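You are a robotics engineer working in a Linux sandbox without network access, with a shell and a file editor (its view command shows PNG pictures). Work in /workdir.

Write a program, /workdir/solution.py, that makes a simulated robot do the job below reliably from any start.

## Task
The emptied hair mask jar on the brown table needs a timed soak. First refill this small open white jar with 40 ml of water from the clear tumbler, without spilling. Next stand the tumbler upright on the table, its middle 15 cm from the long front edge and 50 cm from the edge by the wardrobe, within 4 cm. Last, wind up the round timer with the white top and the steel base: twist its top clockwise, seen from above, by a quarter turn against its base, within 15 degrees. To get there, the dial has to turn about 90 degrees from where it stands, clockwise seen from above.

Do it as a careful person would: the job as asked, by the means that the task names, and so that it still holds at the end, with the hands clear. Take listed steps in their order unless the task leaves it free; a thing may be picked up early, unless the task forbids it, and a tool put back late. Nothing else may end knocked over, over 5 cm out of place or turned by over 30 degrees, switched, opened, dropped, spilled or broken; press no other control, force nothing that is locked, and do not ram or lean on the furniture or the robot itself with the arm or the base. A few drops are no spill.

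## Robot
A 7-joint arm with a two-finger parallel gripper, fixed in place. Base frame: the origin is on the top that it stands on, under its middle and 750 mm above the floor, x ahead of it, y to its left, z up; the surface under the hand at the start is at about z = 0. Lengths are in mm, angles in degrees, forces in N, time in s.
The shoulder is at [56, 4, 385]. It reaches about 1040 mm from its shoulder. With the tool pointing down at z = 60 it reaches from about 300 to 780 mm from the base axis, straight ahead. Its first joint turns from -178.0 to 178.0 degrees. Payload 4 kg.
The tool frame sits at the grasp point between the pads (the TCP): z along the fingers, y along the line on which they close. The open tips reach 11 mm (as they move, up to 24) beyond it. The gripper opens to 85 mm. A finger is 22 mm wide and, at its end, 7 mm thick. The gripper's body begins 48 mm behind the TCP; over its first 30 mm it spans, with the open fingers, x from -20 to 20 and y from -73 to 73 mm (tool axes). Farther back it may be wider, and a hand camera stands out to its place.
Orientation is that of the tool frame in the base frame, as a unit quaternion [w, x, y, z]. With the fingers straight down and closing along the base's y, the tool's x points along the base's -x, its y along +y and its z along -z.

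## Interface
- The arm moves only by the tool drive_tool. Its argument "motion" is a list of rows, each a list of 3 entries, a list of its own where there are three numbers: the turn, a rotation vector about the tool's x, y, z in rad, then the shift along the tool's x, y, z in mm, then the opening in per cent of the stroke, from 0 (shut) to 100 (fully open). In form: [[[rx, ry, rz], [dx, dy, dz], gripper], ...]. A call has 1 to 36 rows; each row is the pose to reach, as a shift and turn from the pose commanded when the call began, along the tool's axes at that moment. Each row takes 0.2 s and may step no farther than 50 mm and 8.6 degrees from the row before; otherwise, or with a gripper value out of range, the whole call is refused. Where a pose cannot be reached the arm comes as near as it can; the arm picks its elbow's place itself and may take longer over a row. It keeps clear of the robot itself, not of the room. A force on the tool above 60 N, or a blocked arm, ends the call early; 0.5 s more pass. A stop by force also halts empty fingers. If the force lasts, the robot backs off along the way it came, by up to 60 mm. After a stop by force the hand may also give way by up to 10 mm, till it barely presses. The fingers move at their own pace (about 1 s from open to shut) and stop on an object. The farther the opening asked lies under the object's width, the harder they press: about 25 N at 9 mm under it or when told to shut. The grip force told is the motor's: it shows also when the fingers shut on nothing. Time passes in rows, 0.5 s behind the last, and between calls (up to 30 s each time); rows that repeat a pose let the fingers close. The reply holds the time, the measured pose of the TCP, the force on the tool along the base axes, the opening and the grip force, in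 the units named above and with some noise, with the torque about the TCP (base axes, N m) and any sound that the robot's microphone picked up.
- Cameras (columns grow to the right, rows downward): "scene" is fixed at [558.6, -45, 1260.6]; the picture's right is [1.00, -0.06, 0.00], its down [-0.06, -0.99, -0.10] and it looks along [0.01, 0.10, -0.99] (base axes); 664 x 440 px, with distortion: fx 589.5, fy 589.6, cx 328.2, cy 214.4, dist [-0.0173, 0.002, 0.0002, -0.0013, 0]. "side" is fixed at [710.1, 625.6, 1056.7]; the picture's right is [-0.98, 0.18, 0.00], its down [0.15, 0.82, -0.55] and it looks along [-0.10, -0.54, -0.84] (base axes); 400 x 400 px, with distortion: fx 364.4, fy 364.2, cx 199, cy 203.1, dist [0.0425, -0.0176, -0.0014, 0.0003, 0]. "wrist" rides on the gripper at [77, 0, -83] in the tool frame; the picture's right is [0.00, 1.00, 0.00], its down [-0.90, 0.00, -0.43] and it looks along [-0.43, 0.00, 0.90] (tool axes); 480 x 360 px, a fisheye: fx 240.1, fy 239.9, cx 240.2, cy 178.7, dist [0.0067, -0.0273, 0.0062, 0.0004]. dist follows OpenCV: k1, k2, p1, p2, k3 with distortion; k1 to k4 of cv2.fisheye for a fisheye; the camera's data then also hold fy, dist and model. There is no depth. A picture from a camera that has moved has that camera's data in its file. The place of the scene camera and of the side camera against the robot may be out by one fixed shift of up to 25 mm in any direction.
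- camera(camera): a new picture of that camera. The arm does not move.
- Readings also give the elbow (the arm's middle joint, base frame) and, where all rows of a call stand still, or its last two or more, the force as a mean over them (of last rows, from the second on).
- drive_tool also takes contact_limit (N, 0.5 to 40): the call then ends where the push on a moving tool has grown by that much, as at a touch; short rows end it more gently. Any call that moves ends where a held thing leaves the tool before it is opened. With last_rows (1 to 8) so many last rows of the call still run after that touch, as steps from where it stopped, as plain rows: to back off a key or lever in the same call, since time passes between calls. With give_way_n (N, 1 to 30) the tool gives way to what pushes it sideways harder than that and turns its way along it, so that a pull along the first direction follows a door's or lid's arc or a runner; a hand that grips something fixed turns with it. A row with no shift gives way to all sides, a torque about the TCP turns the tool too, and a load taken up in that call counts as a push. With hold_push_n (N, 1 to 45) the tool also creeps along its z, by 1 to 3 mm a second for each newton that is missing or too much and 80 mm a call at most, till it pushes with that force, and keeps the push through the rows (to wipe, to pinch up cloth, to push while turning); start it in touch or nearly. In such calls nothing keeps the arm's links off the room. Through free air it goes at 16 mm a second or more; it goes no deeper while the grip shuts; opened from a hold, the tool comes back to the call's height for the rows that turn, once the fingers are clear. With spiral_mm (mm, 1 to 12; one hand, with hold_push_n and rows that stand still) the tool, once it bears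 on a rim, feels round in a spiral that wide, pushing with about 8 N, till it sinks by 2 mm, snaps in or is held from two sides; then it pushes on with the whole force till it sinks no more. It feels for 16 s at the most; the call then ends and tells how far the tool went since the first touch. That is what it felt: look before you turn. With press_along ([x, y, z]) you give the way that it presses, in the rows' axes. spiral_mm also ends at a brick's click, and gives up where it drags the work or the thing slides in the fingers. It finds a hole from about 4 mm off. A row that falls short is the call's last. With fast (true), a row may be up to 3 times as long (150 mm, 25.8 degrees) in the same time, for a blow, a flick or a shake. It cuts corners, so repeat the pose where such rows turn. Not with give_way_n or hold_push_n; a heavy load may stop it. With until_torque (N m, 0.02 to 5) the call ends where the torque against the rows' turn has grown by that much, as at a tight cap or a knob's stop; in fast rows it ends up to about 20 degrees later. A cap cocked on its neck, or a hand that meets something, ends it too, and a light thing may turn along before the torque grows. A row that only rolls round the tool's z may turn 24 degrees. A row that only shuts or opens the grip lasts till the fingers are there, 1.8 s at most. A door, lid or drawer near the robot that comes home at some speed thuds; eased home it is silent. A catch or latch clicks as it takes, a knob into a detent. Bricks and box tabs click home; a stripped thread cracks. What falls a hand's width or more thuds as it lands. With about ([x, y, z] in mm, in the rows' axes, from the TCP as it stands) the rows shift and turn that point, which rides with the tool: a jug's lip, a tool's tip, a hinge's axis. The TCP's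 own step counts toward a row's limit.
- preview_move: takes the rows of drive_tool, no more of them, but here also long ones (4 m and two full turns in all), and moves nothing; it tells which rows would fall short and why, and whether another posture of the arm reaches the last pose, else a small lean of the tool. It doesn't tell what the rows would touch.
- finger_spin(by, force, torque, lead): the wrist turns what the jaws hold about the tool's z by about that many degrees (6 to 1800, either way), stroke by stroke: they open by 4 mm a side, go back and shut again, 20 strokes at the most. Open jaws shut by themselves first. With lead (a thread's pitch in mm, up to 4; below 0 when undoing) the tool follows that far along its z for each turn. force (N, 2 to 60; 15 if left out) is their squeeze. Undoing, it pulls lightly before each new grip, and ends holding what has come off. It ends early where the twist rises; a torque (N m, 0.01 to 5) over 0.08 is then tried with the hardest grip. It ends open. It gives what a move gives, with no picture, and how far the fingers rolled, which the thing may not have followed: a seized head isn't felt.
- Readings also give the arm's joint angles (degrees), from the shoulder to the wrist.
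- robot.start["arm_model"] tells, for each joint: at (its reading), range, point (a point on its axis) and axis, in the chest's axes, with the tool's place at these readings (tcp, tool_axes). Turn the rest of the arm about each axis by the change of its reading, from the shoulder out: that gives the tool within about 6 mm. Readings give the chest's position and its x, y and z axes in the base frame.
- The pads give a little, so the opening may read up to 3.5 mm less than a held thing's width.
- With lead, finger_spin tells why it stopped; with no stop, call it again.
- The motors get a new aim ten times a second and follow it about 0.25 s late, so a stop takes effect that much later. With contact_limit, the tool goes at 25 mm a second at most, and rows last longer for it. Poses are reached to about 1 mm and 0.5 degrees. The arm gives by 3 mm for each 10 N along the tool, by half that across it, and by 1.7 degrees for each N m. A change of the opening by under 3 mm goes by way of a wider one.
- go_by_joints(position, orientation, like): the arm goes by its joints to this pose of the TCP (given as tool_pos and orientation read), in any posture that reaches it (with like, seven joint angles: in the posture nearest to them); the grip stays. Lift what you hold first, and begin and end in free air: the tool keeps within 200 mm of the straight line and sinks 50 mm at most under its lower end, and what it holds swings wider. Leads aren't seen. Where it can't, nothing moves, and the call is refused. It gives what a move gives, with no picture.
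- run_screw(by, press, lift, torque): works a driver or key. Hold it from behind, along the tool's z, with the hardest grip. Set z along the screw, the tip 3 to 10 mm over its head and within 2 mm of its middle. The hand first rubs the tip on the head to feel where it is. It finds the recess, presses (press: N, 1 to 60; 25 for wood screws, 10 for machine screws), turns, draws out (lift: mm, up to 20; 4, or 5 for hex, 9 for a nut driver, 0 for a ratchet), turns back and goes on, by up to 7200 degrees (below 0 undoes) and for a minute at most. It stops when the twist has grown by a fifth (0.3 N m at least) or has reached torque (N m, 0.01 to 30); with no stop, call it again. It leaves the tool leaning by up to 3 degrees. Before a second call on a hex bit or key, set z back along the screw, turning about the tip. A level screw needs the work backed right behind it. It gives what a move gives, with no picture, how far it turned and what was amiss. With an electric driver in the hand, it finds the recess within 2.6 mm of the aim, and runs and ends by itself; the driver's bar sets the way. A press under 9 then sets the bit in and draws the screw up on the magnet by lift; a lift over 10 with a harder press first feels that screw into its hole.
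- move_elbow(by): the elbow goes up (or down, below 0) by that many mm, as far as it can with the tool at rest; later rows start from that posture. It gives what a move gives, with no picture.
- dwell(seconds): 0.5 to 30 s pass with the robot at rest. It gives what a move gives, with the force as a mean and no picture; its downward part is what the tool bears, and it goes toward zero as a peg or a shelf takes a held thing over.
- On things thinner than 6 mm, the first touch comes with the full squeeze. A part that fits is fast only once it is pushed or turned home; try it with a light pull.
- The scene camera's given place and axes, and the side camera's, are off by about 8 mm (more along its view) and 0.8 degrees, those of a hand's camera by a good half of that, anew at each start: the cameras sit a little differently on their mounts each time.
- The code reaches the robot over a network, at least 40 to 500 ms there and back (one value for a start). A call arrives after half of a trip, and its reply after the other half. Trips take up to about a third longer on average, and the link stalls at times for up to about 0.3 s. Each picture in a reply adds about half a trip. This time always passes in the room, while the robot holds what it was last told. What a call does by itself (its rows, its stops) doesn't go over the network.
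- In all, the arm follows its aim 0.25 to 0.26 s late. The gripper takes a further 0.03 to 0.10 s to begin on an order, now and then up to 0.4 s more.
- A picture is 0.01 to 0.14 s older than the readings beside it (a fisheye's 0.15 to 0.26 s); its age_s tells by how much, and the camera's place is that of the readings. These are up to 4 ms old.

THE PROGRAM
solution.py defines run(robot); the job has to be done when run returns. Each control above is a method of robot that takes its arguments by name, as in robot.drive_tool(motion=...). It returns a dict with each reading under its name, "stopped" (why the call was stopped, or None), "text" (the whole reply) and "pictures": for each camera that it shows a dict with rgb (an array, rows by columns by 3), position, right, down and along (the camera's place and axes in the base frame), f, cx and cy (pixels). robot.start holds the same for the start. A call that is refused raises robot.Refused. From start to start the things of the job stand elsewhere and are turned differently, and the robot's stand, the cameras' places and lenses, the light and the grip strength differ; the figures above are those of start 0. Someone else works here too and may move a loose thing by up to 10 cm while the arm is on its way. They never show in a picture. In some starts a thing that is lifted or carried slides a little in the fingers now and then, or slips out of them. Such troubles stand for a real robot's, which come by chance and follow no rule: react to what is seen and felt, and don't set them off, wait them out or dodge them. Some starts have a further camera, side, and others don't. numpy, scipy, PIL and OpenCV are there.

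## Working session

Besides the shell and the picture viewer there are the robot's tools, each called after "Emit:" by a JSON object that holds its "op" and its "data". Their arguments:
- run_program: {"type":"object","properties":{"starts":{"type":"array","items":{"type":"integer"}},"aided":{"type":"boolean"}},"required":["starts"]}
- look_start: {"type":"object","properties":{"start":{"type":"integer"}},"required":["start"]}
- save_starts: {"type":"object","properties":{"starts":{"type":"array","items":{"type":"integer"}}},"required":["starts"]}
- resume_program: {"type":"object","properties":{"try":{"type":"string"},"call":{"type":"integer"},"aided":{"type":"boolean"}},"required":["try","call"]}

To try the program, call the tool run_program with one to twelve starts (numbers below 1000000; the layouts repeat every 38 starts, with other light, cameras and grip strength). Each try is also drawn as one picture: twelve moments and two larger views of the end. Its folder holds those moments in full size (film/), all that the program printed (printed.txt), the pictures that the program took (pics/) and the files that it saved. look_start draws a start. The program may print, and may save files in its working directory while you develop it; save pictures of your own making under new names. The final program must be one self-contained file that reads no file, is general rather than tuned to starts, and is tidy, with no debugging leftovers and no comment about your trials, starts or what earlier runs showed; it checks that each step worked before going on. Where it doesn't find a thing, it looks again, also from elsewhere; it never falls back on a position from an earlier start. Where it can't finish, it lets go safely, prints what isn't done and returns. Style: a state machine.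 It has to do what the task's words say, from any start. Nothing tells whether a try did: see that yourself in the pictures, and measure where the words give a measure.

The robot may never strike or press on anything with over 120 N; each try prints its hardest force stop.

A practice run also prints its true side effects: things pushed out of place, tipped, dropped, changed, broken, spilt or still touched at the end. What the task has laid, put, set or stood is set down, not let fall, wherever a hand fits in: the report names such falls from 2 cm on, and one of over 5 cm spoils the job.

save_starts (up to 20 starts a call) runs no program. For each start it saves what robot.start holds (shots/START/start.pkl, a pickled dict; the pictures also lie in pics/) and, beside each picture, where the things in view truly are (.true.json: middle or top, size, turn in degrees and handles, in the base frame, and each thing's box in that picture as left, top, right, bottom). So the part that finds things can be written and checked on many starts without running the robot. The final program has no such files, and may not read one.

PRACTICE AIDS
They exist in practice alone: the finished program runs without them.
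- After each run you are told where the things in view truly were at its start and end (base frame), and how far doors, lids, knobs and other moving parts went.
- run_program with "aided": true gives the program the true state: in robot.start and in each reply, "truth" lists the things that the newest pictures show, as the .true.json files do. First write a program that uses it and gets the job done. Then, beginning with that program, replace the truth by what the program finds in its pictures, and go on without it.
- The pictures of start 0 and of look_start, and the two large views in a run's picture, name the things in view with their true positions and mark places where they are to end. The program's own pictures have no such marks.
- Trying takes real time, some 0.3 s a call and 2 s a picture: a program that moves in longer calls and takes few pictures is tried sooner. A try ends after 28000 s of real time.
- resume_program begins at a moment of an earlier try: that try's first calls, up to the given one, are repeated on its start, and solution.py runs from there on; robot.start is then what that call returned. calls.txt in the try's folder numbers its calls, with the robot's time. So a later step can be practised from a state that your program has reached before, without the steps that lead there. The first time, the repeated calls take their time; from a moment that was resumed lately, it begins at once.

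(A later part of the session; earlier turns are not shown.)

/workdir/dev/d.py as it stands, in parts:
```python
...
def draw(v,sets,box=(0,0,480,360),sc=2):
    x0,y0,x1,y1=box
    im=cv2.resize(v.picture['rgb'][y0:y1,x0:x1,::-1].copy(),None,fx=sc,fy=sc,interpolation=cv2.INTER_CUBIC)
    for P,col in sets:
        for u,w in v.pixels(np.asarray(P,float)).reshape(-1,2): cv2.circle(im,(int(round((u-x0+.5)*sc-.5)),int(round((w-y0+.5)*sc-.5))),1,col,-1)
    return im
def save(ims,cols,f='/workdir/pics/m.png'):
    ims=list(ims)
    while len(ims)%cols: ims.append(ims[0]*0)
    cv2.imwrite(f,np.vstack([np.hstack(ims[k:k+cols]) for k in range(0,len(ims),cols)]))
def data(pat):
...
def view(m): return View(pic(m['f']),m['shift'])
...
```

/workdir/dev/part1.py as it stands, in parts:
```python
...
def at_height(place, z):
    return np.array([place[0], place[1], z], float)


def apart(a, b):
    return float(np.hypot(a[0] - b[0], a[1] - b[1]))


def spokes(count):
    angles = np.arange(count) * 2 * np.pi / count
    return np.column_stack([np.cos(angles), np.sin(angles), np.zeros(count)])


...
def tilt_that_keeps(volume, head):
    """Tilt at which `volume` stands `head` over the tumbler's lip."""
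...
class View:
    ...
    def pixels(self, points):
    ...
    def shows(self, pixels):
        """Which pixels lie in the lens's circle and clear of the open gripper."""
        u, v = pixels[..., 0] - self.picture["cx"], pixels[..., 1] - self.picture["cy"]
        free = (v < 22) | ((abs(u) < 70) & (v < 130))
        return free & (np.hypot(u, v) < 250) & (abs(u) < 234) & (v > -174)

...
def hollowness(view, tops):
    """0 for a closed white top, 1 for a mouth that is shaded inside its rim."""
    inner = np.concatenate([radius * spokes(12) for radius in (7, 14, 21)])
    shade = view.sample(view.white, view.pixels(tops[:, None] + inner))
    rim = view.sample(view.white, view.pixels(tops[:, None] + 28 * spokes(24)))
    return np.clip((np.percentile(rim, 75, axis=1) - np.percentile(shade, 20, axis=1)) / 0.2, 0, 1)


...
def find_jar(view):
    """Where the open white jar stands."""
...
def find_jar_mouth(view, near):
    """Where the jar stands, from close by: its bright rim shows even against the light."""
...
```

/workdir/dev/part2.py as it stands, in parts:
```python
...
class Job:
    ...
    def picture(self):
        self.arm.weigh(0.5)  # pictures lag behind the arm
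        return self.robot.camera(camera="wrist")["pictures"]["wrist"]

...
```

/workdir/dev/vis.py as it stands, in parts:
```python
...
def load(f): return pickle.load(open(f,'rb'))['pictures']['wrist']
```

```bash
cd /workdir; grep -v "   fit" runs/008_start14/printed.txt | cut -c1-200 | sed -n 12,125p | sed 's/ q \[.*\]//'
```

```text
17 PIC 5 grasp_tumbler ('tumb', 452, 9, 46, 0) ('hair', 563, 36, 25, 0) ('dial', 770, -10, 103, 0.0)
WATER 84.13399135718971
18 grasp_tumbler/move/follow t=35.5 [450.2, 5.0, 61.7] F [0.0, -1.0, -3.1] w 75.1 22.1
19 grasp_tumbler/weigh t=37.1 [450.1, 5.2, 61.9] F [-0.05, 0.02, -3.33] w 75.1 22.0
20 carry_to_jar/carry/move t=41.9 [528.4, -54.4, 63.4] F [0.6, 0.7, -2.7] w 75.1 21.7
22 PIC 6 carry_to_jar ('tumb', 530, -51, 62, 0) ('hair', 563, 36, 25, 0) ('dial', 770, -10, 103, 0.0)
23 gauge_jar/_weigh/weigh t=75.0 [528.4, -54.3, 63.8] F [0.01, -0.02, -3.46] w 75.1 21.7
24 gauge_jar/_weigh/weigh t=105.7 [528.4, -54.3, 63.8] F [0.01, 0.04, -3.47] w 75.1 21.5
WEIGHT [3.46, 3.47]
25 gauge_jar/gauge_jar/move t=108.9 [522.0, -69.9, 89.0] F [-0.2, -1.0, -3.5] w 75.1 21.3
27 PIC 7 gauge_jar ('tumb', 523, -68, 85, 40) ('hair', 563, 36, 25, 0) ('dial', 770, -10, 103, 0.0)
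JAR 0.0
28 pour/move/follow t=115.1 [541.9, -17.8, 88.2] F [-0.1, 0.2, -3.4] w 75.0 20.3
30 PIC 8 pour ('tumb', 543, -16, 82, 48) ('hair', 563, 36, 25, 0) ('dial', 770, -10, 103, 0.0)
JAR slid(3,-6.4)
31 gauge_jar/_weigh/weigh t=148.6 [541.8, -17.8, 88.1] F [-0.01, -0.01, -3.42] w 75.0 20.7
32 gauge_jar/_weigh/weigh t=179.2 [541.8, -17.8, 88.1] F [0.03, -0.01, -3.46] w 75.0 20.8
WEIGHT [3.42, 3.46]
33 gauge_jar/gauge_jar/move t=181.3 [527.2, -58.1, 89.5] F [0.4, -0.3, -3.8] w 75.0 20.9
35 PIC 9 gauge_jar ('tumb', 529, -55, 84, 38) ('hair', 563, 36, 25, 0) ('dial', 770, -10, 103, 0.0)
JAR 0.0
36 pour/move/follow t=186.3 [542.0, -18.0, 92.4] F [0.3, -0.1, -3.6] w 75.0 21.2
38 PIC 10 pour ('tumb', 543, -16, 85, 54) ('hair', 563, 36, 25, 0) ('dial', 770, -10, 103, 0.0)
39 pour/follow/drive t=193.1 [542.3, -19.2, 90.1] F [0.0, 0.0, -3.6] w 75.0 20.7
40 pour/weigh t=194.7 [542.5, -18.9, 90.3] F [0.08, -0.04, -3.31] w 75.0 21.0
41 gauge_jar/gauge_jar/move t=196.8 [524.3, -58.2, 90.1] F [0.4, -0.2, -2.8] w 74.5 19.8
43 PIC 11 gauge_jar ('tumb', 527, -53, 83, 36) ('hair', 563, 36, 25, 0) ('dial', 770, -10, 103, 0.0)
JAR 21.7
44 pour/move/follow t=202.0 [542.5, -16.7, 93.1] F [-0.1, 0.2, -3.4] w 74.5 19.6
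46 PIC 12 pour ('tumb', 543, -15, 84, 56) ('hair', 563, 36, 25, 0) ('dial', 770, -10, 103, 0.0)
47 pour/follow/drive t=208.9 [540.9, -17.1, 92.1] F [0.5, 0.1, -4.2] w 74.5 19.4
48 pour/weigh t=210.5 [541.1, -16.8, 91.9] F [-0.18, -0.17, -2.98] w 74.5 19.7
49 gauge_jar/gauge_jar/move t=212.6 [523.3, -58.3, 91.2] F [-0.4, -0.3, -3.5] w 74.5 19.4
51 PIC 13 gauge_jar ('tumb', 526, -52, 83, 31) ('hair', 563, 36, 25, 0) ('dial', 770, -10, 103, 0.0)
JAR slid(1,-6.1)
JAR 35.0
gauge_jar: the tumbler has slid too far in the fingers
53 PIC 14 recover ('tumb', 526, -52, 83, 31) ('hair', 563, 36, 25, 0) ('dial', 770, -10, 103, 0.0)
54 recover/right_tumbler/move t=220.7 [526.7, -58.6, 62.7] F [0.8, 0.1, -1.6] w 74.5 19.2
55 recover/carry/move t=221.8 [526.1, -59.1, 62.9] F [0.6, 0.2, -3.4] w 74.5 19.3
56 recover/set_down/right_tumbler t=222.8 [526.2, -58.8, 64.5] F [0.2, 0.0, -2.9] w 74.5 19.8
57 recover/set_down/move t=225.7 [526.5, -59.0, 50.1] F [0.1, 0.3, -1.9] w 74.5 19.4 !! stopped in row 11: the force on the tool changed by as much as was asked; the c
58 recover/release/let_go t=227.2 [526.0, -59.5, 50.1] F [0.02, -0.19, -0.43] w 85.4 0.1
59 recover/release/let_go t=229.2 [500.4, -118.7, 53.8] F [-0.1, -0.6, 0.4] w 85.4 0.1
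60 recover/release/let_go t=230.7 [500.2, -118.2, 147.2] F [-0.5, -0.5, 0.2] w 85.4 0.0
61 recover/release/rise_to t=231.8 [501.0, -119.1, 199.8] F [-0.7, -0.2, -0.5] w 85.4 0.0
62 find_things/go_high/move t=233.6 [521.7, -90.2, 301.2] F [0.8, -0.8, 0.5] w 85.4 0.0
64 PIC 15 find_things ('tumb', 531, -49, 46, 0) ('hair', 563, 36, 25, 0) ('dial', 770, -10, 103, 0.0)
65 reach_for_tumbler/go_high/move t=240.2 [493.8, -104.2, 142.7] F [0.3, 0.0, 1.1] w 85.4 0.0
67 PIC 16 reach_for_tumbler ('tumb', 531, -49, 46, 0) ('hair', 563, 36, 25, 0) ('dial', 770, -10, 103, 0.0)
68 reach_for_tumbler/move/follow t=246.7 [495.0, -107.7, 47.0] F [0.2, -0.1, 0.3] w 85.4 0.1
70 PIC 17 reach_for_tumbler ('tumb', 531, -49, 46, 0) ('hair', 563, 36, 25, 0) ('dial', 770, -10, 103, 0.0)
71 grasp_tumbler/move/follow t=250.0 [497.2, -108.1, 49.0] F [-0.2, 0.7, 0.3] w 85.4 0.1
72 grasp_tumbler/move/follow t=253.3 [528.9, -52.1, 48.3] F [0.0, -0.8, 0.6] w 85.4 0.0
73 grasp_tumbler/set_grip/drive t=254.7 [528.7, -52.2, 48.7] F [0.09, -0.14, 0.29] w 75.7 20.9
75 PIC 18 grasp_tumbler ('tumb', 531, -49, 46, 0) ('hair', 563, 36, 25, 0) ('dial', 770, -10, 103, 0.0)
76 grasp_tumbler/move/follow t=259.3 [529.5, -53.0, 63.8] F [1.0, -0.7, -1.1] w 76.3 22.0
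77 grasp_tumbler/weigh t=261.0 [529.5, -52.9, 63.8] F [1.04, -0.94, 0.4] w 76.3 21.9
grasp_tumbler: the tumbler didn't come up with the hand
79 PIC 19 recover ('tumb', 531, -50, 46, 0) ('hair', 563, 36, 25, 0) ('dial', 770, -10, 103, 0.0)
JAR slid(15,0.8)
80 recover/right_tumbler/move t=264.6 [529.1, -51.2, 77.8] F [0.2, -1.0, -2.4] w 76.3 21.7
81 recover/carry/move t=265.7 [529.4, -52.9, 78.6] F [0.5, 0.2, -3.3] w 76.3 21.5
82 recover/set_down/right_tumbler t=266.8 [528.6, -53.4, 79.1] F [0.1, -0.3, -3.7] w 76.3 22.2
83 recover/set_down/move t=269.8 [528.8, -53.3, 63.6] F [0.4, 0.4, -2.4] w 76.3 21.9 !! stopped in row 12: the force on the tool changed by as much as was asked; the
84 recover/release/let_go t=271.2 [529.0, -53.4, 63.6] F [-0.09, 0.04, -0.43] w 84.9 0.1
85 recover/release/let_go t=273.2 [496.1, -109.6, 66.2] F [0.2, 0.2, -0.4] w 84.9 0.0
86 recover/release/let_go t=274.7 [495.2, -109.1, 161.0] F [0.0, 0.2, 0.5] w 84.9 0.1
87 recover/release/rise_to t=275.8 [495.0, -109.2, 200.2] F [-1.3, 0.2, 0.1] w 84.9 0.0
88 find_things/go_high/move t=278.6 [591.1, -0.1, 311.5] F [-1.0, -0.1, 0.4] w 84.9 0.1
90 PIC 20 find_things ('tumb', 531, -51, 46, 0) ('hair', 563, 36, 25, 0) ('dial', 770, -10, 103, 0.0)
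91 reach_for_tumbler/go_high/move t=286.7 [493.1, -110.4, 144.0] F [0.9, -0.6, 0.2] w 84.9 0.1
93 PIC 21 reach_for_tumbler ('tumb', 531, -51, 46, 0) ('hair', 563, 36, 25, 0) ('dial', 770, -10, 103, 0.0)
94 reach_for_tumbler/move/follow t=293.3 [496.0, -107.7, 47.6] F [-0.3, -0.1, 0.3] w 84.9 0.1
96 PIC 22 reach_for_tumbler ('tumb', 531, -51, 46, 0) ('hair', 563, 36, 25, 0) ('dial', 770, -10, 103, 0.0)
97 grasp_tumbler/move/follow t=296.6 [496.0, -109.6, 48.0] F [-0.7, -0.6, -0.4] w 84.9 0.0
98 grasp_tumbler/move/follow t=299.9 [527.2, -52.4, 49.2] F [-1.0, -0.7, -0.3] w 84.9 0.0
99 grasp_tumbler/set_grip/drive t=301.5 [527.4, -52.8, 48.8] F [0.63, -0.62, 0.04] w 74.7 21.3
101 PIC 23 grasp_tumbler ('tumb', 530, -49, 46, 0) ('hair', 563, 36, 25, 0) ('dial', 770, -10, 103, 0.0)
102 grasp_tumbler/move/follow t=305.6 [527.8, -52.8, 62.6] F [-0.3, -0.4, -4.2] w 74.7 22.0
103 grasp_tumbler/weigh t=307.3 [527.8, -52.7, 62.3] F [0.04, 0.26, -3.17] w 74.7 20.8
104 carry_to_jar/carry/move t=308.6 [526.9, -56.5, 63.6] F [-0.5, -0.2, -2.7] w 74.7 20.9
106 PIC 24 carry_to_jar ('tumb', 528, -53, 61, 0) ('hair', 563, 36, 25, 0) ('dial', 770, -10, 103, 0.0)
107 gauge_jar/gauge_jar/move t=313.9 [521.7, -69.0, 88.4] F [0.0, 0.1, -2.5] w 74.7 21.2
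109 PIC 25 gauge_jar ('tumb', 522, -67, 84, 40) ('hair', 563, 36, 25, 0) ('dial', 770, -10, 103, 0.0)
JAR 34.4
110 pour/move/follow t=319.8 [544.4, -15.5, 94.0] F [0.1, 0.6, -3.4] w 74.7 21.1
112 PIC 26 pour ('tumb', 544, -16, 89, 63) ('hair', 563, 36, 25, 0) ('dial', 770, -10, 103, 0.0)
113 pour/follow/drive t=325.3 [542.4, -17.0, 91.8] F [-0.2, -0.8, -3.0] w 74.7 21.6
114 pour/weigh t=326.9 [542.3, -16.9, 91.5] F [0.26, 0.05, -3.16] w 74.7 21.6
115 gauge_jar/gauge_jar/move t=329.4 [525.8, -67.7, 88.9] F [0.0, 0.6, -4.2] w 74.7 21.7
117 PIC 27 gauge_jar ('tumb', 526, -66, 84, 39) ('hair', 563, 36, 25, 0) ('dial', 770, -10, 103, 0.0)
JAR 37.6
118 gauge_jar/gauge_jar/right_tumbler t=335.4 [527.2, -56.0, 64.5] F [0.0, 0.9, -2.6] w 74.7 21.9
119 gauge_jar/_weigh/weigh t=366.0 [527.2, -56.1, 64.4] F [-0.01, 0.03, -3.0] w 74.7 21.7
120 gauge_jar/_weigh/weigh t=396.7 [527.2, -56.1, 64.4] F [0.02, -0.01, -3.0] w 74.7 21.7
WEIGHT [3.0, 3.0]
121 place_tumbler/place_tumbler/carry t=403.8 [383.0, -4.7, 63.5] F [0.1, -0.2, -3.4] w 74.4 20.7
123 PIC 28 place_tumbler ('tumb', 383, 0, 58, 1) ('hair', 563, 36, 25, 0) ('dial', 770, -10, 103, 0.0)
JAR slid(4,1.3)
124 place_tumbler/place_tumbler/set_down t=407.2 [382.1, -5.3, 66.6] F [-0.9, -0.4, -3.5] w 74.4 20.2
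125 place_tumbler/place_tumbler/set_down t=410.1 [382.3, -5.3, 51.6] F [0.9, 0.0, -2.9] w 74.4 21.1 !! stopped in row 11: the force on the tool changed by as much as
126 place_tumbler/place_tumbler/let_go t=411.5 [383.0, -5.7, 51.5] F [-0.11, 0.1, -0.7] w 85.1 0.0
127 place_tumbler/place_tumbler/let_go t=413.6 [384.3, -70.3, 53.9] F [0.8, 0.5, -0.3] w 85.1 0.0
128 place_tumbler/place_tumbler/let_go t=415.0 [381.2, -71.1, 149.4] F [0.5, -0.7, -0.5] w 85.1 0.2
130 PIC 29 place_tumbler ('tumb', 382, -1, 46, 0) ('hair', 563, 36, 25, 0) ('dial', 770, -10, 103, 0.0)
131 place_tumbler/move/follow t=419.4 [532.0, -54.8, 124.7] F [-0.6, -0.1, -1.0] w 85.1 0.0
133 PIC 30 place_tumbler ('tumb', 382, -1, 46, 0) ('hair', 563, 36, 25, 0) ('dial', 770, -10, 103, 0.0)
PUDDLE jar 37.04053349191913
134 find_things/go_high/rise_to t=422.4 [531.0, -54.5, 143.9] F [-0.2, 0.5, 0.4] w 85.1 0.0
135 find_things/go_high/move t=424.6 [590.6, 3.1, 310.3] F [-1.1, -0.2, -0.1] w 85.1 0.0
137 PIC 31 find_things ('tumb', 382, -1, 46, 0) ('hair', 563, 36, 25, 0) ('dial', 770, -10, 103, 0.0)
138 sight_timer/go_high/move t=432.0 [723.7, -75.4, 147.7] F [-0.5, 0.0, -0.3] w 85.1 0.0
139 sight_timer/look_at_timer/move t=433.1 [724.9, -73.7, 146.4] F [-0.7, -0.6, -0.5] w 85.1 0.1
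```

View /workdir/runs/008_start14/film.png

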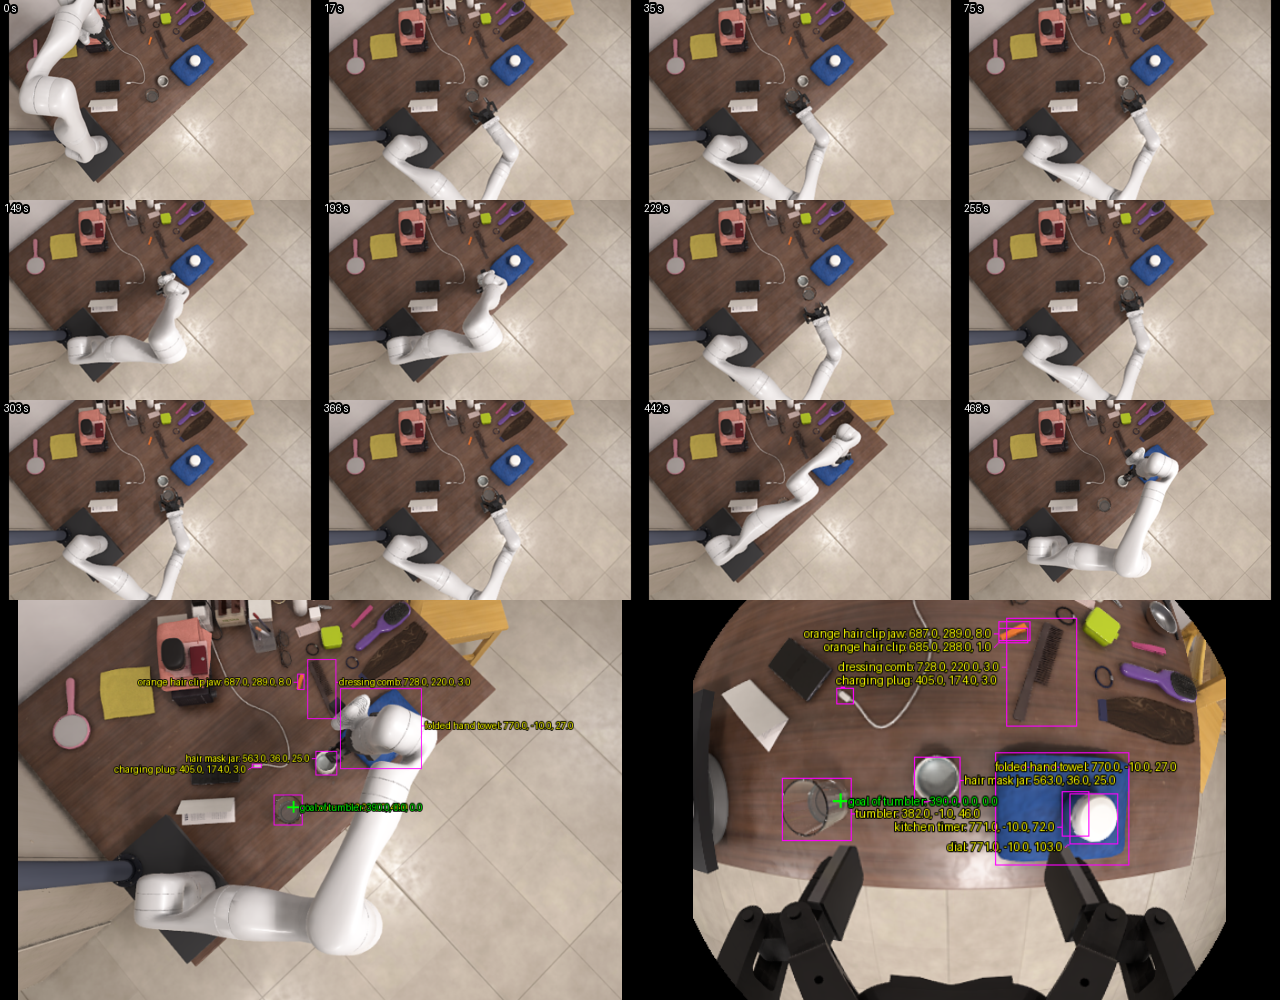

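```bash
cd /workdir; grep -E "PIC|JAR|pour/follow|^[a-z_]+:" runs/008_start16/printed.txt | cut -c1-120 | sed 's/ q \[.*//; s/(.hair.*//' | sed -n 5,70p; grep -E "fit seen_in" runs/008_start*/printed.txt | awk '{print $NF}' | sort -n | head -8 | tr '\n' ' '
cat > dev/pud.py <<'E'
from d import *
ims=[]
for m in data(sys.argv[1]):
    if m['state']=='puddle':
        v=view(m); im=draw(v,[],(80,60,400,330),1); cv2.putText(im,m['run'],(3,14),0,.5,(0,255,255),1); ims.append(im)
save(ims,4)
E
cd dev; python pud.py '008*'
```

```text
18 PIC 5 grasp_tumbler ('tumb', 411, 10, 46, 0) 
23 PIC 6 carry_to_jar ('tumb', 504, 61, 61, 0) 
28 PIC 7 gauge_jar ('tumb', 502, 77, 82, 40) 
JAR slid(3,0.3)
JAR 0.0
31 PIC 8 pour ('tumb', 514, 24, 84, 54) 
32 pour/follow/drive t=141.2 [513.7, 23.3, 92.6] F [-0.7, -0.5, -2.2] w 74.5 25.0
36 PIC 9 gauge_jar ('tumb', 505, 78, 84, 40) 
JAR 27.8
39 PIC 10 pour ('tumb', 513, 22, 86, 53) 
JAR slid(2,-5.7)
42 PIC 11 gauge_jar ('tumb', 507, 65, 85, 39) 
JAR 27.5
45 PIC 12 pour ('tumb', 515, 23, 86, 56) 
JAR slid(2,-3.0)
48 PIC 13 gauge_jar ('tumb', 508, 60, 85, 35) 
JAR slid(1,-3.1)
JAR 28.4
gauge_jar: the tumbler has slid too far in the fingers
50 PIC 14 recover ('tumb', 508, 60, 85, 35) 
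62 PIC 15 find_things ('tumb', 504, 60, 46, 0) 
66 PIC 16 reach_for_tumbler ('tumb', 504, 60, 46, 0) 
69 PIC 17 reach_for_tumbler ('tumb', 504, 60, 46, 0) 
74 PIC 18 grasp_tumbler ('tumb', 505, 60, 46, 0) 
79 PIC 19 carry_to_jar ('tumb', 505, 60, 61, 0) 
82 PIC 20 gauge_jar ('tumb', 502, 74, 84, 39) 
JAR 27.8
85 PIC 21 pour ('tumb', 513, 22, 83, 57) 
JAR slid(1,-2.9)
88 PIC 22 gauge_jar ('tumb', 504, 68, 84, 40) 
JAR 28.4
91 PIC 23 pour ('tumb', 512, 23, 86, 60) 
92 pour/follow/drive t=269.5 [511.8, 25.9, 95.4] F [-0.4, 1.1, -3.2] w 74.0 23.2
96 PIC 24 gauge_jar ('tumb', 503, 68, 84, 40) 
JAR 30.1
99 PIC 25 pour ('tumb', 513, 22, 87, 60) 
100 pour/follow/drive t=287.0 [510.7, 26.5, 94.7] F [0.4, 1.3, -3.2] w 74.0 23.8
104 PIC 26 gauge_jar ('tumb', 502, 68, 84, 40) 
JAR 37.0
107 PIC 27 pour ('tumb', 512, 22, 87, 62) 
108 pour/follow/drive t=304.0 [512.0, 25.0, 95.9] F [0.3, -1.2, -2.7] w 74.0 23.9
112 PIC 28 gauge_jar ('tumb', 502, 67, 84, 39) 
JAR 41.7
118 PIC 29 place_tumbler ('tumb', 336, 3, 59, 2) 
JAR slid(2,2.7)
125 PIC 30 place_tumbler ('tumb', 336, 1, 46, 0) 
128 PIC 31 place_tumbler ('tumb', 336, 1, 46, 0) 
133 PIC 32 find_things ('tumb', 336, 1, 46, 0) 
136 PIC 33 find_things ('tumb', 336, 1, 46, 0) 
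140 PIC 34 sight_timer ('tumb', 336, 1, 46, 0) 
143 PIC 35 sight_timer ('tumb', 336, 1, 46, 0) 
152 PIC 36 check_timer ('tumb', 336, 1, 46, 0) 
155 PIC 37 check_timer ('tumb', 336, 1, 46, 0) 
158 PIC 38 find_things ('tumb', 336, 1, 46, 0) 
161 PIC 39 find_things ('tumb', 336, 1, 46, 0) 
0.43 0.44 0.44 0.44 0.45 0.45 0.45 0.45 
```

View /workdir/pics/m.png

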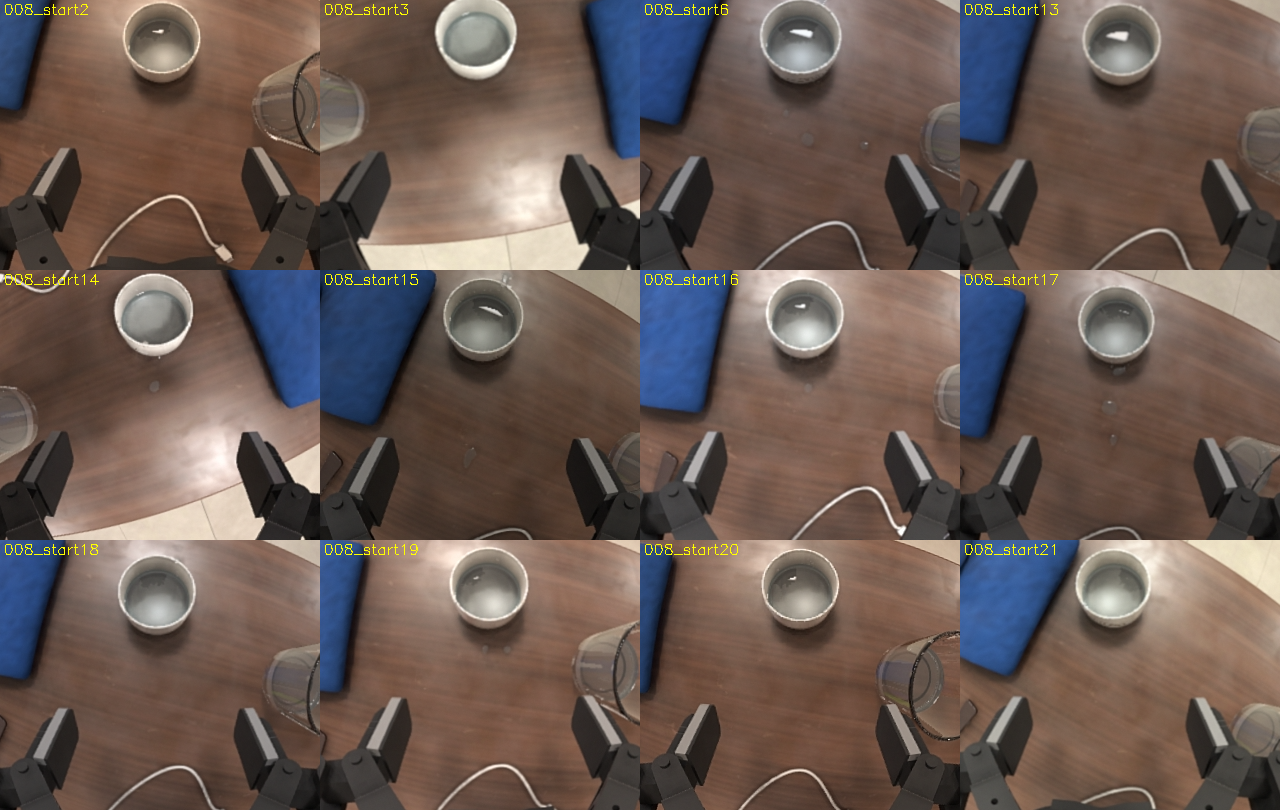

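```bash
cd /workdir; ls runs/008_start17 runs; cd dev; cat > pud2.py <<'E'
from d import *
ims=[]
for m in data(sys.argv[1]):
    if m['state']=='puddle' and m['run'].split('start')[1] in sys.argv[2].split(','):
        v=view(m); im=draw(v,[],(190,40,310,270),3); im=np.clip((im.astype(float)-im.mean((0,1))*0.55)*2.4,0,255).astype(np.uint8); cv2.putText(im,m['run'],(3,14),0,.5,(0,255,255),1); ims.append(im)
save(ims,4)
E
python pud2.py '008*' 6,15,17,19
```

```text
runs:
002_start1
004_start0
005_start0
006_start1
006_start2
006_start3
006_start4
007_start1
007_start10
007_start11
007_start12
007_start2
007_start3
007_start4
007_start5
007_start6
007_start7
007_start8
007_start9
008_start13
008_start14
008_start15
008_start16
008_start17
008_start18
008_start19
008_start2
008_start20
008_start21
008_start3
008_start6

runs/008_start17:
calls.txt
film
film.png
meta.pkl
pics
printed.txt
solution.py
```

View /workdir/pics/m.png

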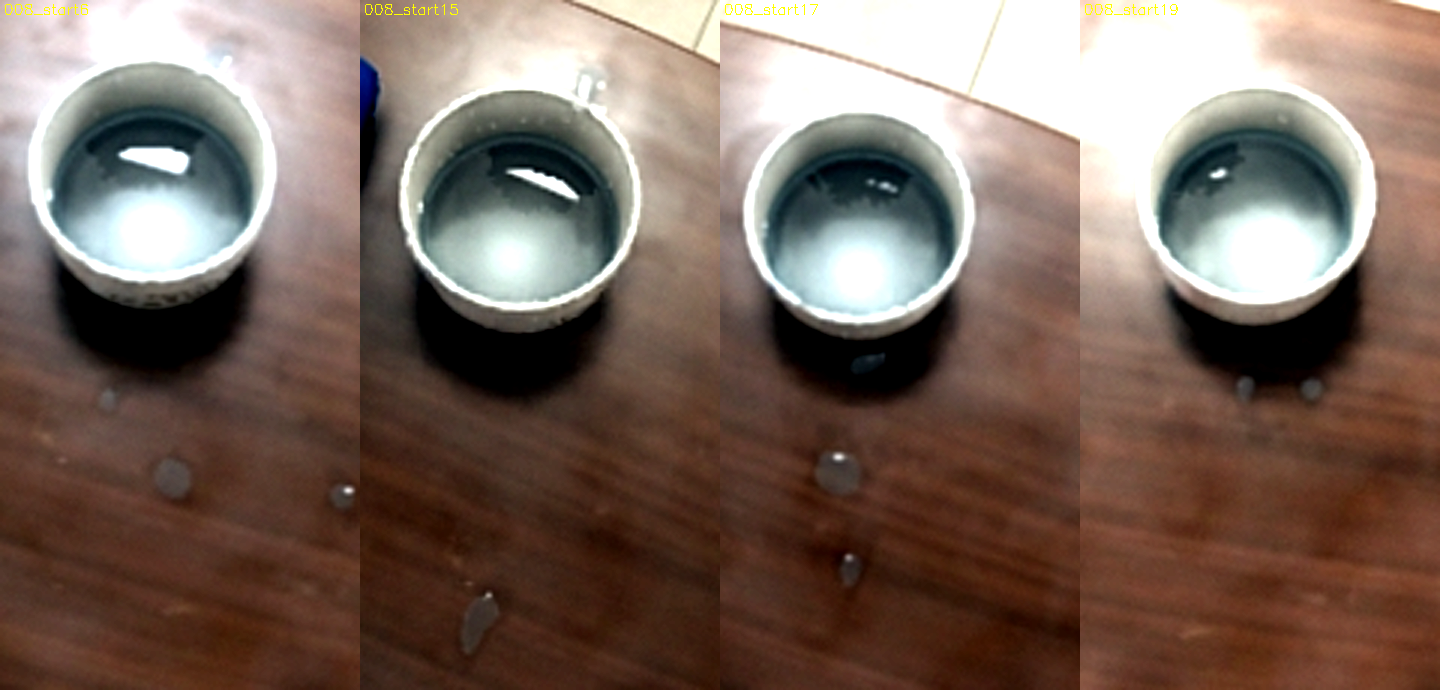

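```bash
cd /workdir; grep -nE "POUR_|LIP_PAST|WALL_OVER|DRY_HEAD|RETURN" runs/007_start1/solution.py | head -30; sed -n '/^def pouring_pose/,/^def run_up/p' runs/007_start1/solution.py | head -40; sed -n '/    def gauge_jar/,/    def place_tumbler/p' runs/007_start1/solution.py | head -70
```

```text
521:LIP_PAST_MIDDLE, LIP_STAND_OFF = 3.0, -38.0
524:POUR_SPEED, POUR_HEAD, POUR_ROWS, RETURN_SPEED = 20.0, 7.0, 6, 40.0
536:    past_middle = LIP_PAST_MIDDLE if past_middle is None else past_middle
539:    drop_at_jar = np.clip((JAR_PROFILE[-1][1] + LIP_PAST_MIDDLE) / np.tan(wall), 0, foot_drop)
836:        last = tilt_that_keeps(self.in_tumbler, POUR_HEAD)
837:        down, up = (int(np.ceil((last - first) / (0.2 * speed))) for speed in (POUR_SPEED, RETURN_SPEED))
838:        tilts = [*np.linspace(first, last, down + 1)[1:], *[last] * POUR_ROWS,
1001:_V={(402.5, 212.2, 287.8): 'LIP_PAST_MIDDLE=3', (335.3, -315.0, 365.8): 'LIP_PAST_MIDDLE=3', (505.1, -200.3, 343.2): 'LIP_PAST_MIDDLE=3', (412.1, -353.9, 338.3): 'LIP_PAST_MIDDLE=3', (484.8, -130.4, 386.2): 'LIP_PAST_MIDDLE=7', (334.8, -271.4, 320.8): 'LIP_PAST_MIDDLE=7', (391.2, 332.5, 292.3): 'LIP_PAST_MIDDLE=7', (386.2, -332.8, 328.9): 'LIP_PAST_MIDDLE=7', (537.7, 79.5, 330.9): 'POUR_ROWS=3;POUR_HEAD=8', (510.6, -186.2, 291.1): 'POUR_ROWS=3;POUR_HEAD=8', (543.5, -163.3, 292.4): 'POUR_ROWS=3;POUR_HEAD=8', (521.7, -151.9, 297.1): 'POUR_ROWS=3;POUR_HEAD=8'}
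def pouring_pose(hold, jar, heading, tilt, past_middle=None):
    """Tool pose with the lip as low over the jar as the tumbler's wall and foot allow."""
    past_middle = LIP_PAST_MIDDLE if past_middle is None else past_middle
    wall = np.radians(tilt) + BORE_TAPER
    foot_drop = max(RIM_HEIGHT * np.cos(wall), 0.0)
    drop_at_jar = np.clip((JAR_PROFILE[-1][1] + LIP_PAST_MIDDLE) / np.tan(wall), 0, foot_drop)
    height = max(JAR_HEIGHT + 6 + drop_at_jar, foot_drop + 15)
    return hold.tool_for_lip(at_height(jar + past_middle * ahead(heading), height), heading, tilt)


def run_up(pose, heading):
    def gauge_jar(self):
        """Tips the tumbler short of pouring and looks over its lip at the jar and the water in it."""
        tilt = min(tilt_that_keeps(self.in_tumbler, -8), 50)
        self.arm.move(*pouring_pose(self.hold, self.jar, self.arm.heading, tilt, LIP_STAND_OFF),
                      speed=50, spin=25)
        view = self.check_hold()
        seen = find_jar(view, self.jar)
        if seen is None:
            raise Setback("the jar isn't where it was")
        moved, self.jar = apart(seen, self.jar), seen
        if moved > 15:
            self.right_tumbler()
            return self.carry_to_jar
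        self.in_jar = water_in_jar(view, self.jar)
        print(f"The jar holds {self.in_jar:.1f} ml.")
        if self.in_jar < DOSE - 4:
            return self.pour if self.pours < 6 else self.give_up
        self.to_do.remove(REFILL)
        self.right_tumbler()
        return self.place_tumbler

    def pour(self):
        """Pours one portion and rights the tumbler briskly, since a trickle runs down its outside.

        The first portion stays well short of the dose, so that the next can make up its error.
        """
        heading, first = self.arm.heading, tilt_that_keeps(self.in_tumbler, -5)
        self.arm.move(*pouring_pose(self.hold, self.jar, heading, first), speed=40, spin=15)
        self.in_tumbler -= (DOSE if self.in_jar > 5 else FIRST_PORTION) - self.in_jar
        self.pours += 1
        last = tilt_that_keeps(self.in_tumbler, POUR_HEAD)
        down, up = (int(np.ceil((last - first) / (0.2 * speed))) for speed in (POUR_SPEED, RETURN_SPEED))
        tilts = [*np.linspace(first, last, down + 1)[1:], *[last] * POUR_ROWS,
                 *np.linspace(last, first, up + 1)[1:]]
        self.arm.follow([pouring_pose(self.hold, self.jar, heading, tilt) for tilt in tilts])
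        self.arm.weigh(1.0)  # the last drops fall into the jar
        return self.gauge_jar

    def place_tumbler(self):
```

```bash
cd /workdir/dev; python pud.py '007*'
```

```text
(no output)
```

View /workdir/pics/m.png

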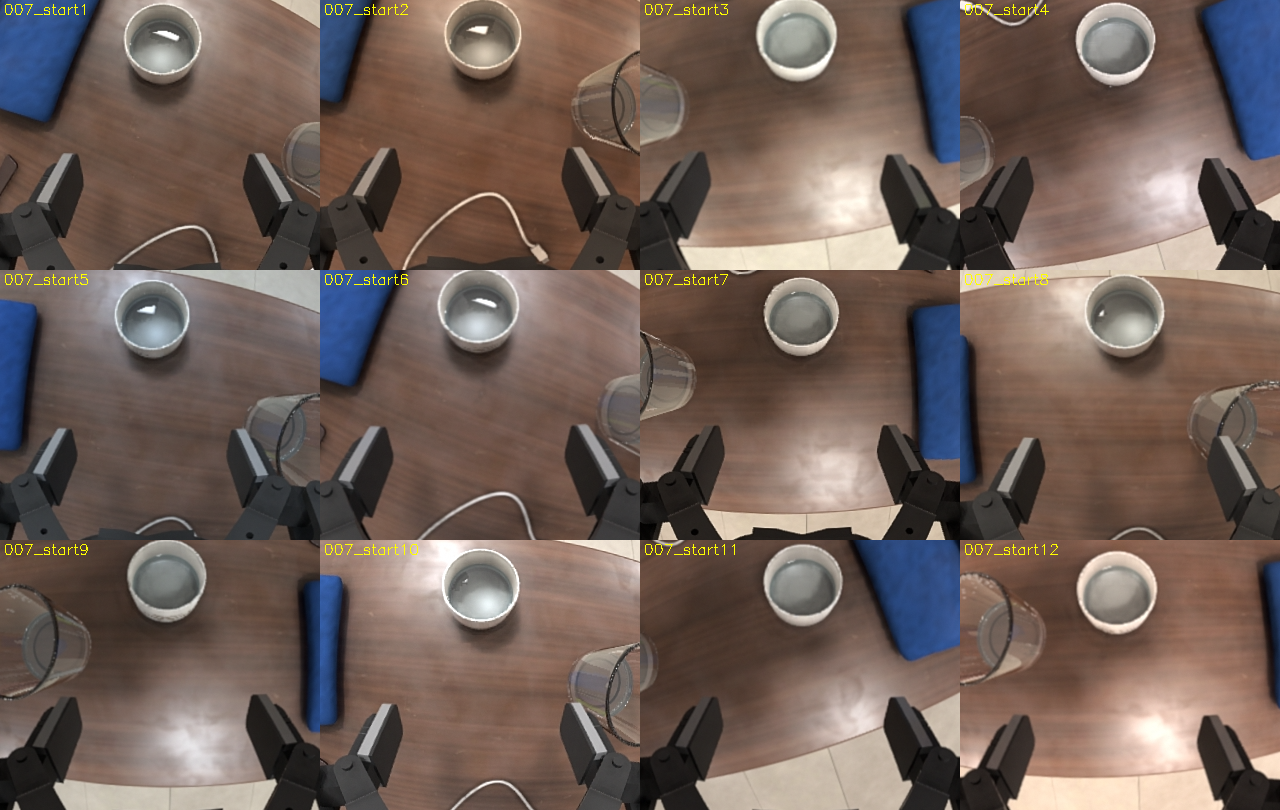

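```bash
cd /workdir/dev; cat > c1.py <<'E'
from d import *
import itertools
_s=part1.search; Q=[]
def S(*a,**k):
    r=_s(*a,**k); Q.append(r[1]); return r
part1.search=S
for run,ms in itertools.groupby(data(sys.argv[1]),lambda m:m['run']):
    ms=list(ms); o=[]; j=[]
    s=run.split('start')[1]
    tr=[x for f in glob.glob(f'/workdir/shots/{s}/pics/*.true.json') for x in (lambda d:d if isinstance(d,list) else d.get('things',d.get('truth')))(json.load(open(f))) if x['name']=='tumbler']
    g=[m for m in ms if m['state']=='grasp_tumbler'][0]
    for m in ms:
        if m['state']=='pour':
            Q.clear(); r=find_jar_mouth(view(m),m['jar']); o.append(f"{Q[0]:.2f}:"+('None' if r is None else f"{apart(r,m['T']['hai']):.0f}"))
        if 'things_stayed' in m['ch']:
            Q.clear(); r=find_jar(view(m)); j.append(f"{Q[0]:.2f}:"+('None' if r is None else f"{apart(r,m['T']['hai']):.0f}"))
    print(run,'moved %.0f'%apart(tr[0]['centre'],g['T']['tum']),*o[:3],'| jar',*j)
E
python c1.py '008*'; python -c "
from d import *
print([round(tilt_that_keeps(v,4.2),1) for v in (87,70,60,50,47,40)])"
```

```text
008_start2 moved 0 0.69:2 0.66:2 | jar 0.25:None 0.35:None 0.24:None
008_start3 moved 3 0.25:None 0.31:None | jar 0.62:8 0.33:None 0.42:None
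008_start6 moved 1 0.59:2 0.60:2 0.62:2 | jar 0.33:None 0.27:None 0.43:None
008_start13 moved 0 0.49:0 0.54:1 | jar 0.28:None 0.24:None 0.43:None
008_start14 moved 0 0.35:None 0.44:1 0.55:1 | jar 0.57:2 0.62:1 0.62:2 0.37:None 0.62:2 0.35:None 0.30:None
008_start15 moved 0 0.62:1 0.69:2 | jar 0.30:None 0.36:None 0.46:None
008_start16 moved 1 0.60:1 0.56:1 0.55:1 | jar 0.38:None 0.27:None 0.33:None 0.24:None 0.24:None
008_start17 moved 4 0.61:2 0.64:2 0.66:2 | jar 0.23:None 0.27:None 0.26:None
008_start18 moved 1 0.61:1 0.71:2 | jar 0.37:None 0.35:None 0.26:None
008_start19 moved 0 0.60:2 0.66:1 | jar 0.26:None 0.40:None 0.22:None
008_start20 moved 0 0.66:1 0.68:2 | jar 0.24:None 0.29:None 0.25:None
008_start21 moved 1 0.48:0 0.53:0 | jar 0.48:None 0.28:None 0.50:None
[64.2, 67.9, 70.2, 72.7, 73.5, 75.4]
```

```bash
cd /workdir/dev; cat > c2.py <<'E'
from d import *
import itertools
_s=part1.search; Q=[]
def S(*a,**k):
    r=_s(*a,**k); Q.append(r); return r
part1.search=S
ims=[]
for run,ms in itertools.groupby(data(sys.argv[1]),lambda m:m['run']):
    ms=list(ms); j=[]
    for m in ms:
        if m['i'] in (3,4,5,6):
            v=view(m); t=m['T']['hai']
            Q.clear(); find_jar(v); a=Q[0]; Q.clear(); find_jar_mouth(v,m['jar']); b=Q[0]
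            j.append(f"{a[1]:.2f}:{apart(a[0],t):.0f} {b[1]:.2f}:{apart(b[0],t):.0f} {'V' if v.shows(v.pixels(at_height(t,50))) else '-'} |")
            if m['i'] in (3,4): ims.append(cv2.resize(v.picture['rgb'][:,:,::-1],None,fx=.5,fy=.5,interpolation=cv2.INTER_AREA))
    print(run,*j)
save(ims,6)
E
python c2.py '008*'
```

```text
008_start2 0.25:458 0.49:5 V | 0.35:369 0.43:6 V | 0.29:376 0.57:4 V | 0.25:82 0.71:3 V |
008_start3 0.62:8 0.37:3 V | 0.33:8 0.23:5 V | 0.53:6 0.44:3 V | 0.47:4 0.47:2 V |
008_start6 0.33:5 0.60:3 V | 0.27:5 0.24:4 V | 0.41:4 0.53:2 V | 0.19:80 0.64:2 V |
008_start13 0.28:343 0.57:2 V | 0.24:242 0.35:3 V | 0.23:112 0.53:1 V | 0.21:70 0.63:0 V |
008_start14 0.57:2 0.53:2 V | 0.62:1 0.47:1 V | 0.61:1 0.61:1 V | 0.32:6 0.45:1 V |
008_start15 0.30:1 0.67:159 V | 0.36:314 0.39:4 V | 0.20:88 0.62:3 V | 0.26:280 0.64:1 V |
008_start16 0.38:5 0.61:2 V | 0.27:9 0.56:2 V | 0.45:4 0.78:1 V | 0.21:74 0.52:1 V |
008_start17 0.23:177 0.40:3 V | 0.27:280 0.21:4 V | 0.26:116 0.52:3 V | 0.24:73 0.49:2 V |
008_start18 0.37:8 0.57:3 V | 0.35:377 0.30:5 V | 0.23:118 0.50:3 V | 0.26:345 0.54:2 V |
008_start19 0.26:117 0.49:3 V | 0.40:376 0.22:5 V | 0.26:387 0.37:4 V | 0.28:371 0.61:1 V |
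008_start20 0.24:501 0.72:3 V | 0.29:416 0.41:3 V | 0.18:130 0.69:3 V | 0.19:71 0.55:2 V |
008_start21 0.48:4 0.58:2 V | 0.28:6 0.42:1 V | 0.34:3 0.64:1 V | 0.28:280 0.56:1 V |
```

View /workdir/pics/m.png

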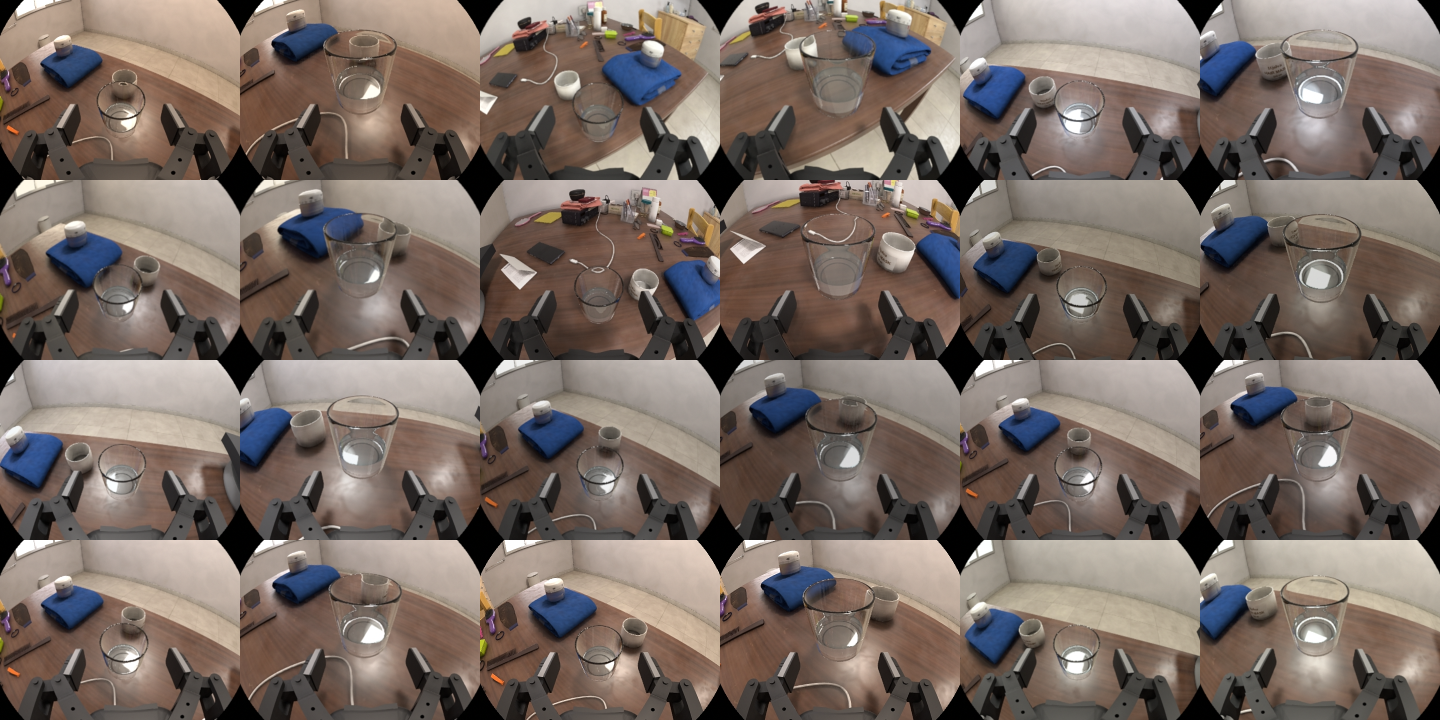

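```bash
cd /workdir/dev; ls -la ../solution.py part1.py part2.py; grep -n "POUR_HEAD =" part2.py; cat > c3.py <<'E'
from d import *
for m in data('008_start15'):
    if m['i']==3:
        v=view(m); r=find_jar_mouth(v,m['jar']); print(r,m['jar'],m['dial'],hollowness(v,np.array([at_height(r,49.5),at_height(m['jar'],49.5)])))
        save([draw(v,[(at_height(r,49.5)+31*spokes(24),(0,0,255)),(at_height(m['jar'],49.5)+31*spokes(24),(0,255,0))],(0,60,320,300),2)],1)
E
python c3.py
```

```text
-rw-r--r-- 1 agent agent 52223 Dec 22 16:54 ../solution.py
-rw-r--r-- 1 agent agent 21665 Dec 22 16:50 part1.py
-rw-r--r-- 1 agent agent 26163 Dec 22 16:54 part2.py
91:DRY_HEAD, POUR_HEAD = -5.0, 4.2  # the water's height over the lip before and after a portion
[469.14  38.03   0.  ] [596.41 -57.69   0.  ] [766.38 -13.06  98.16] [0.59 1.  ]
```

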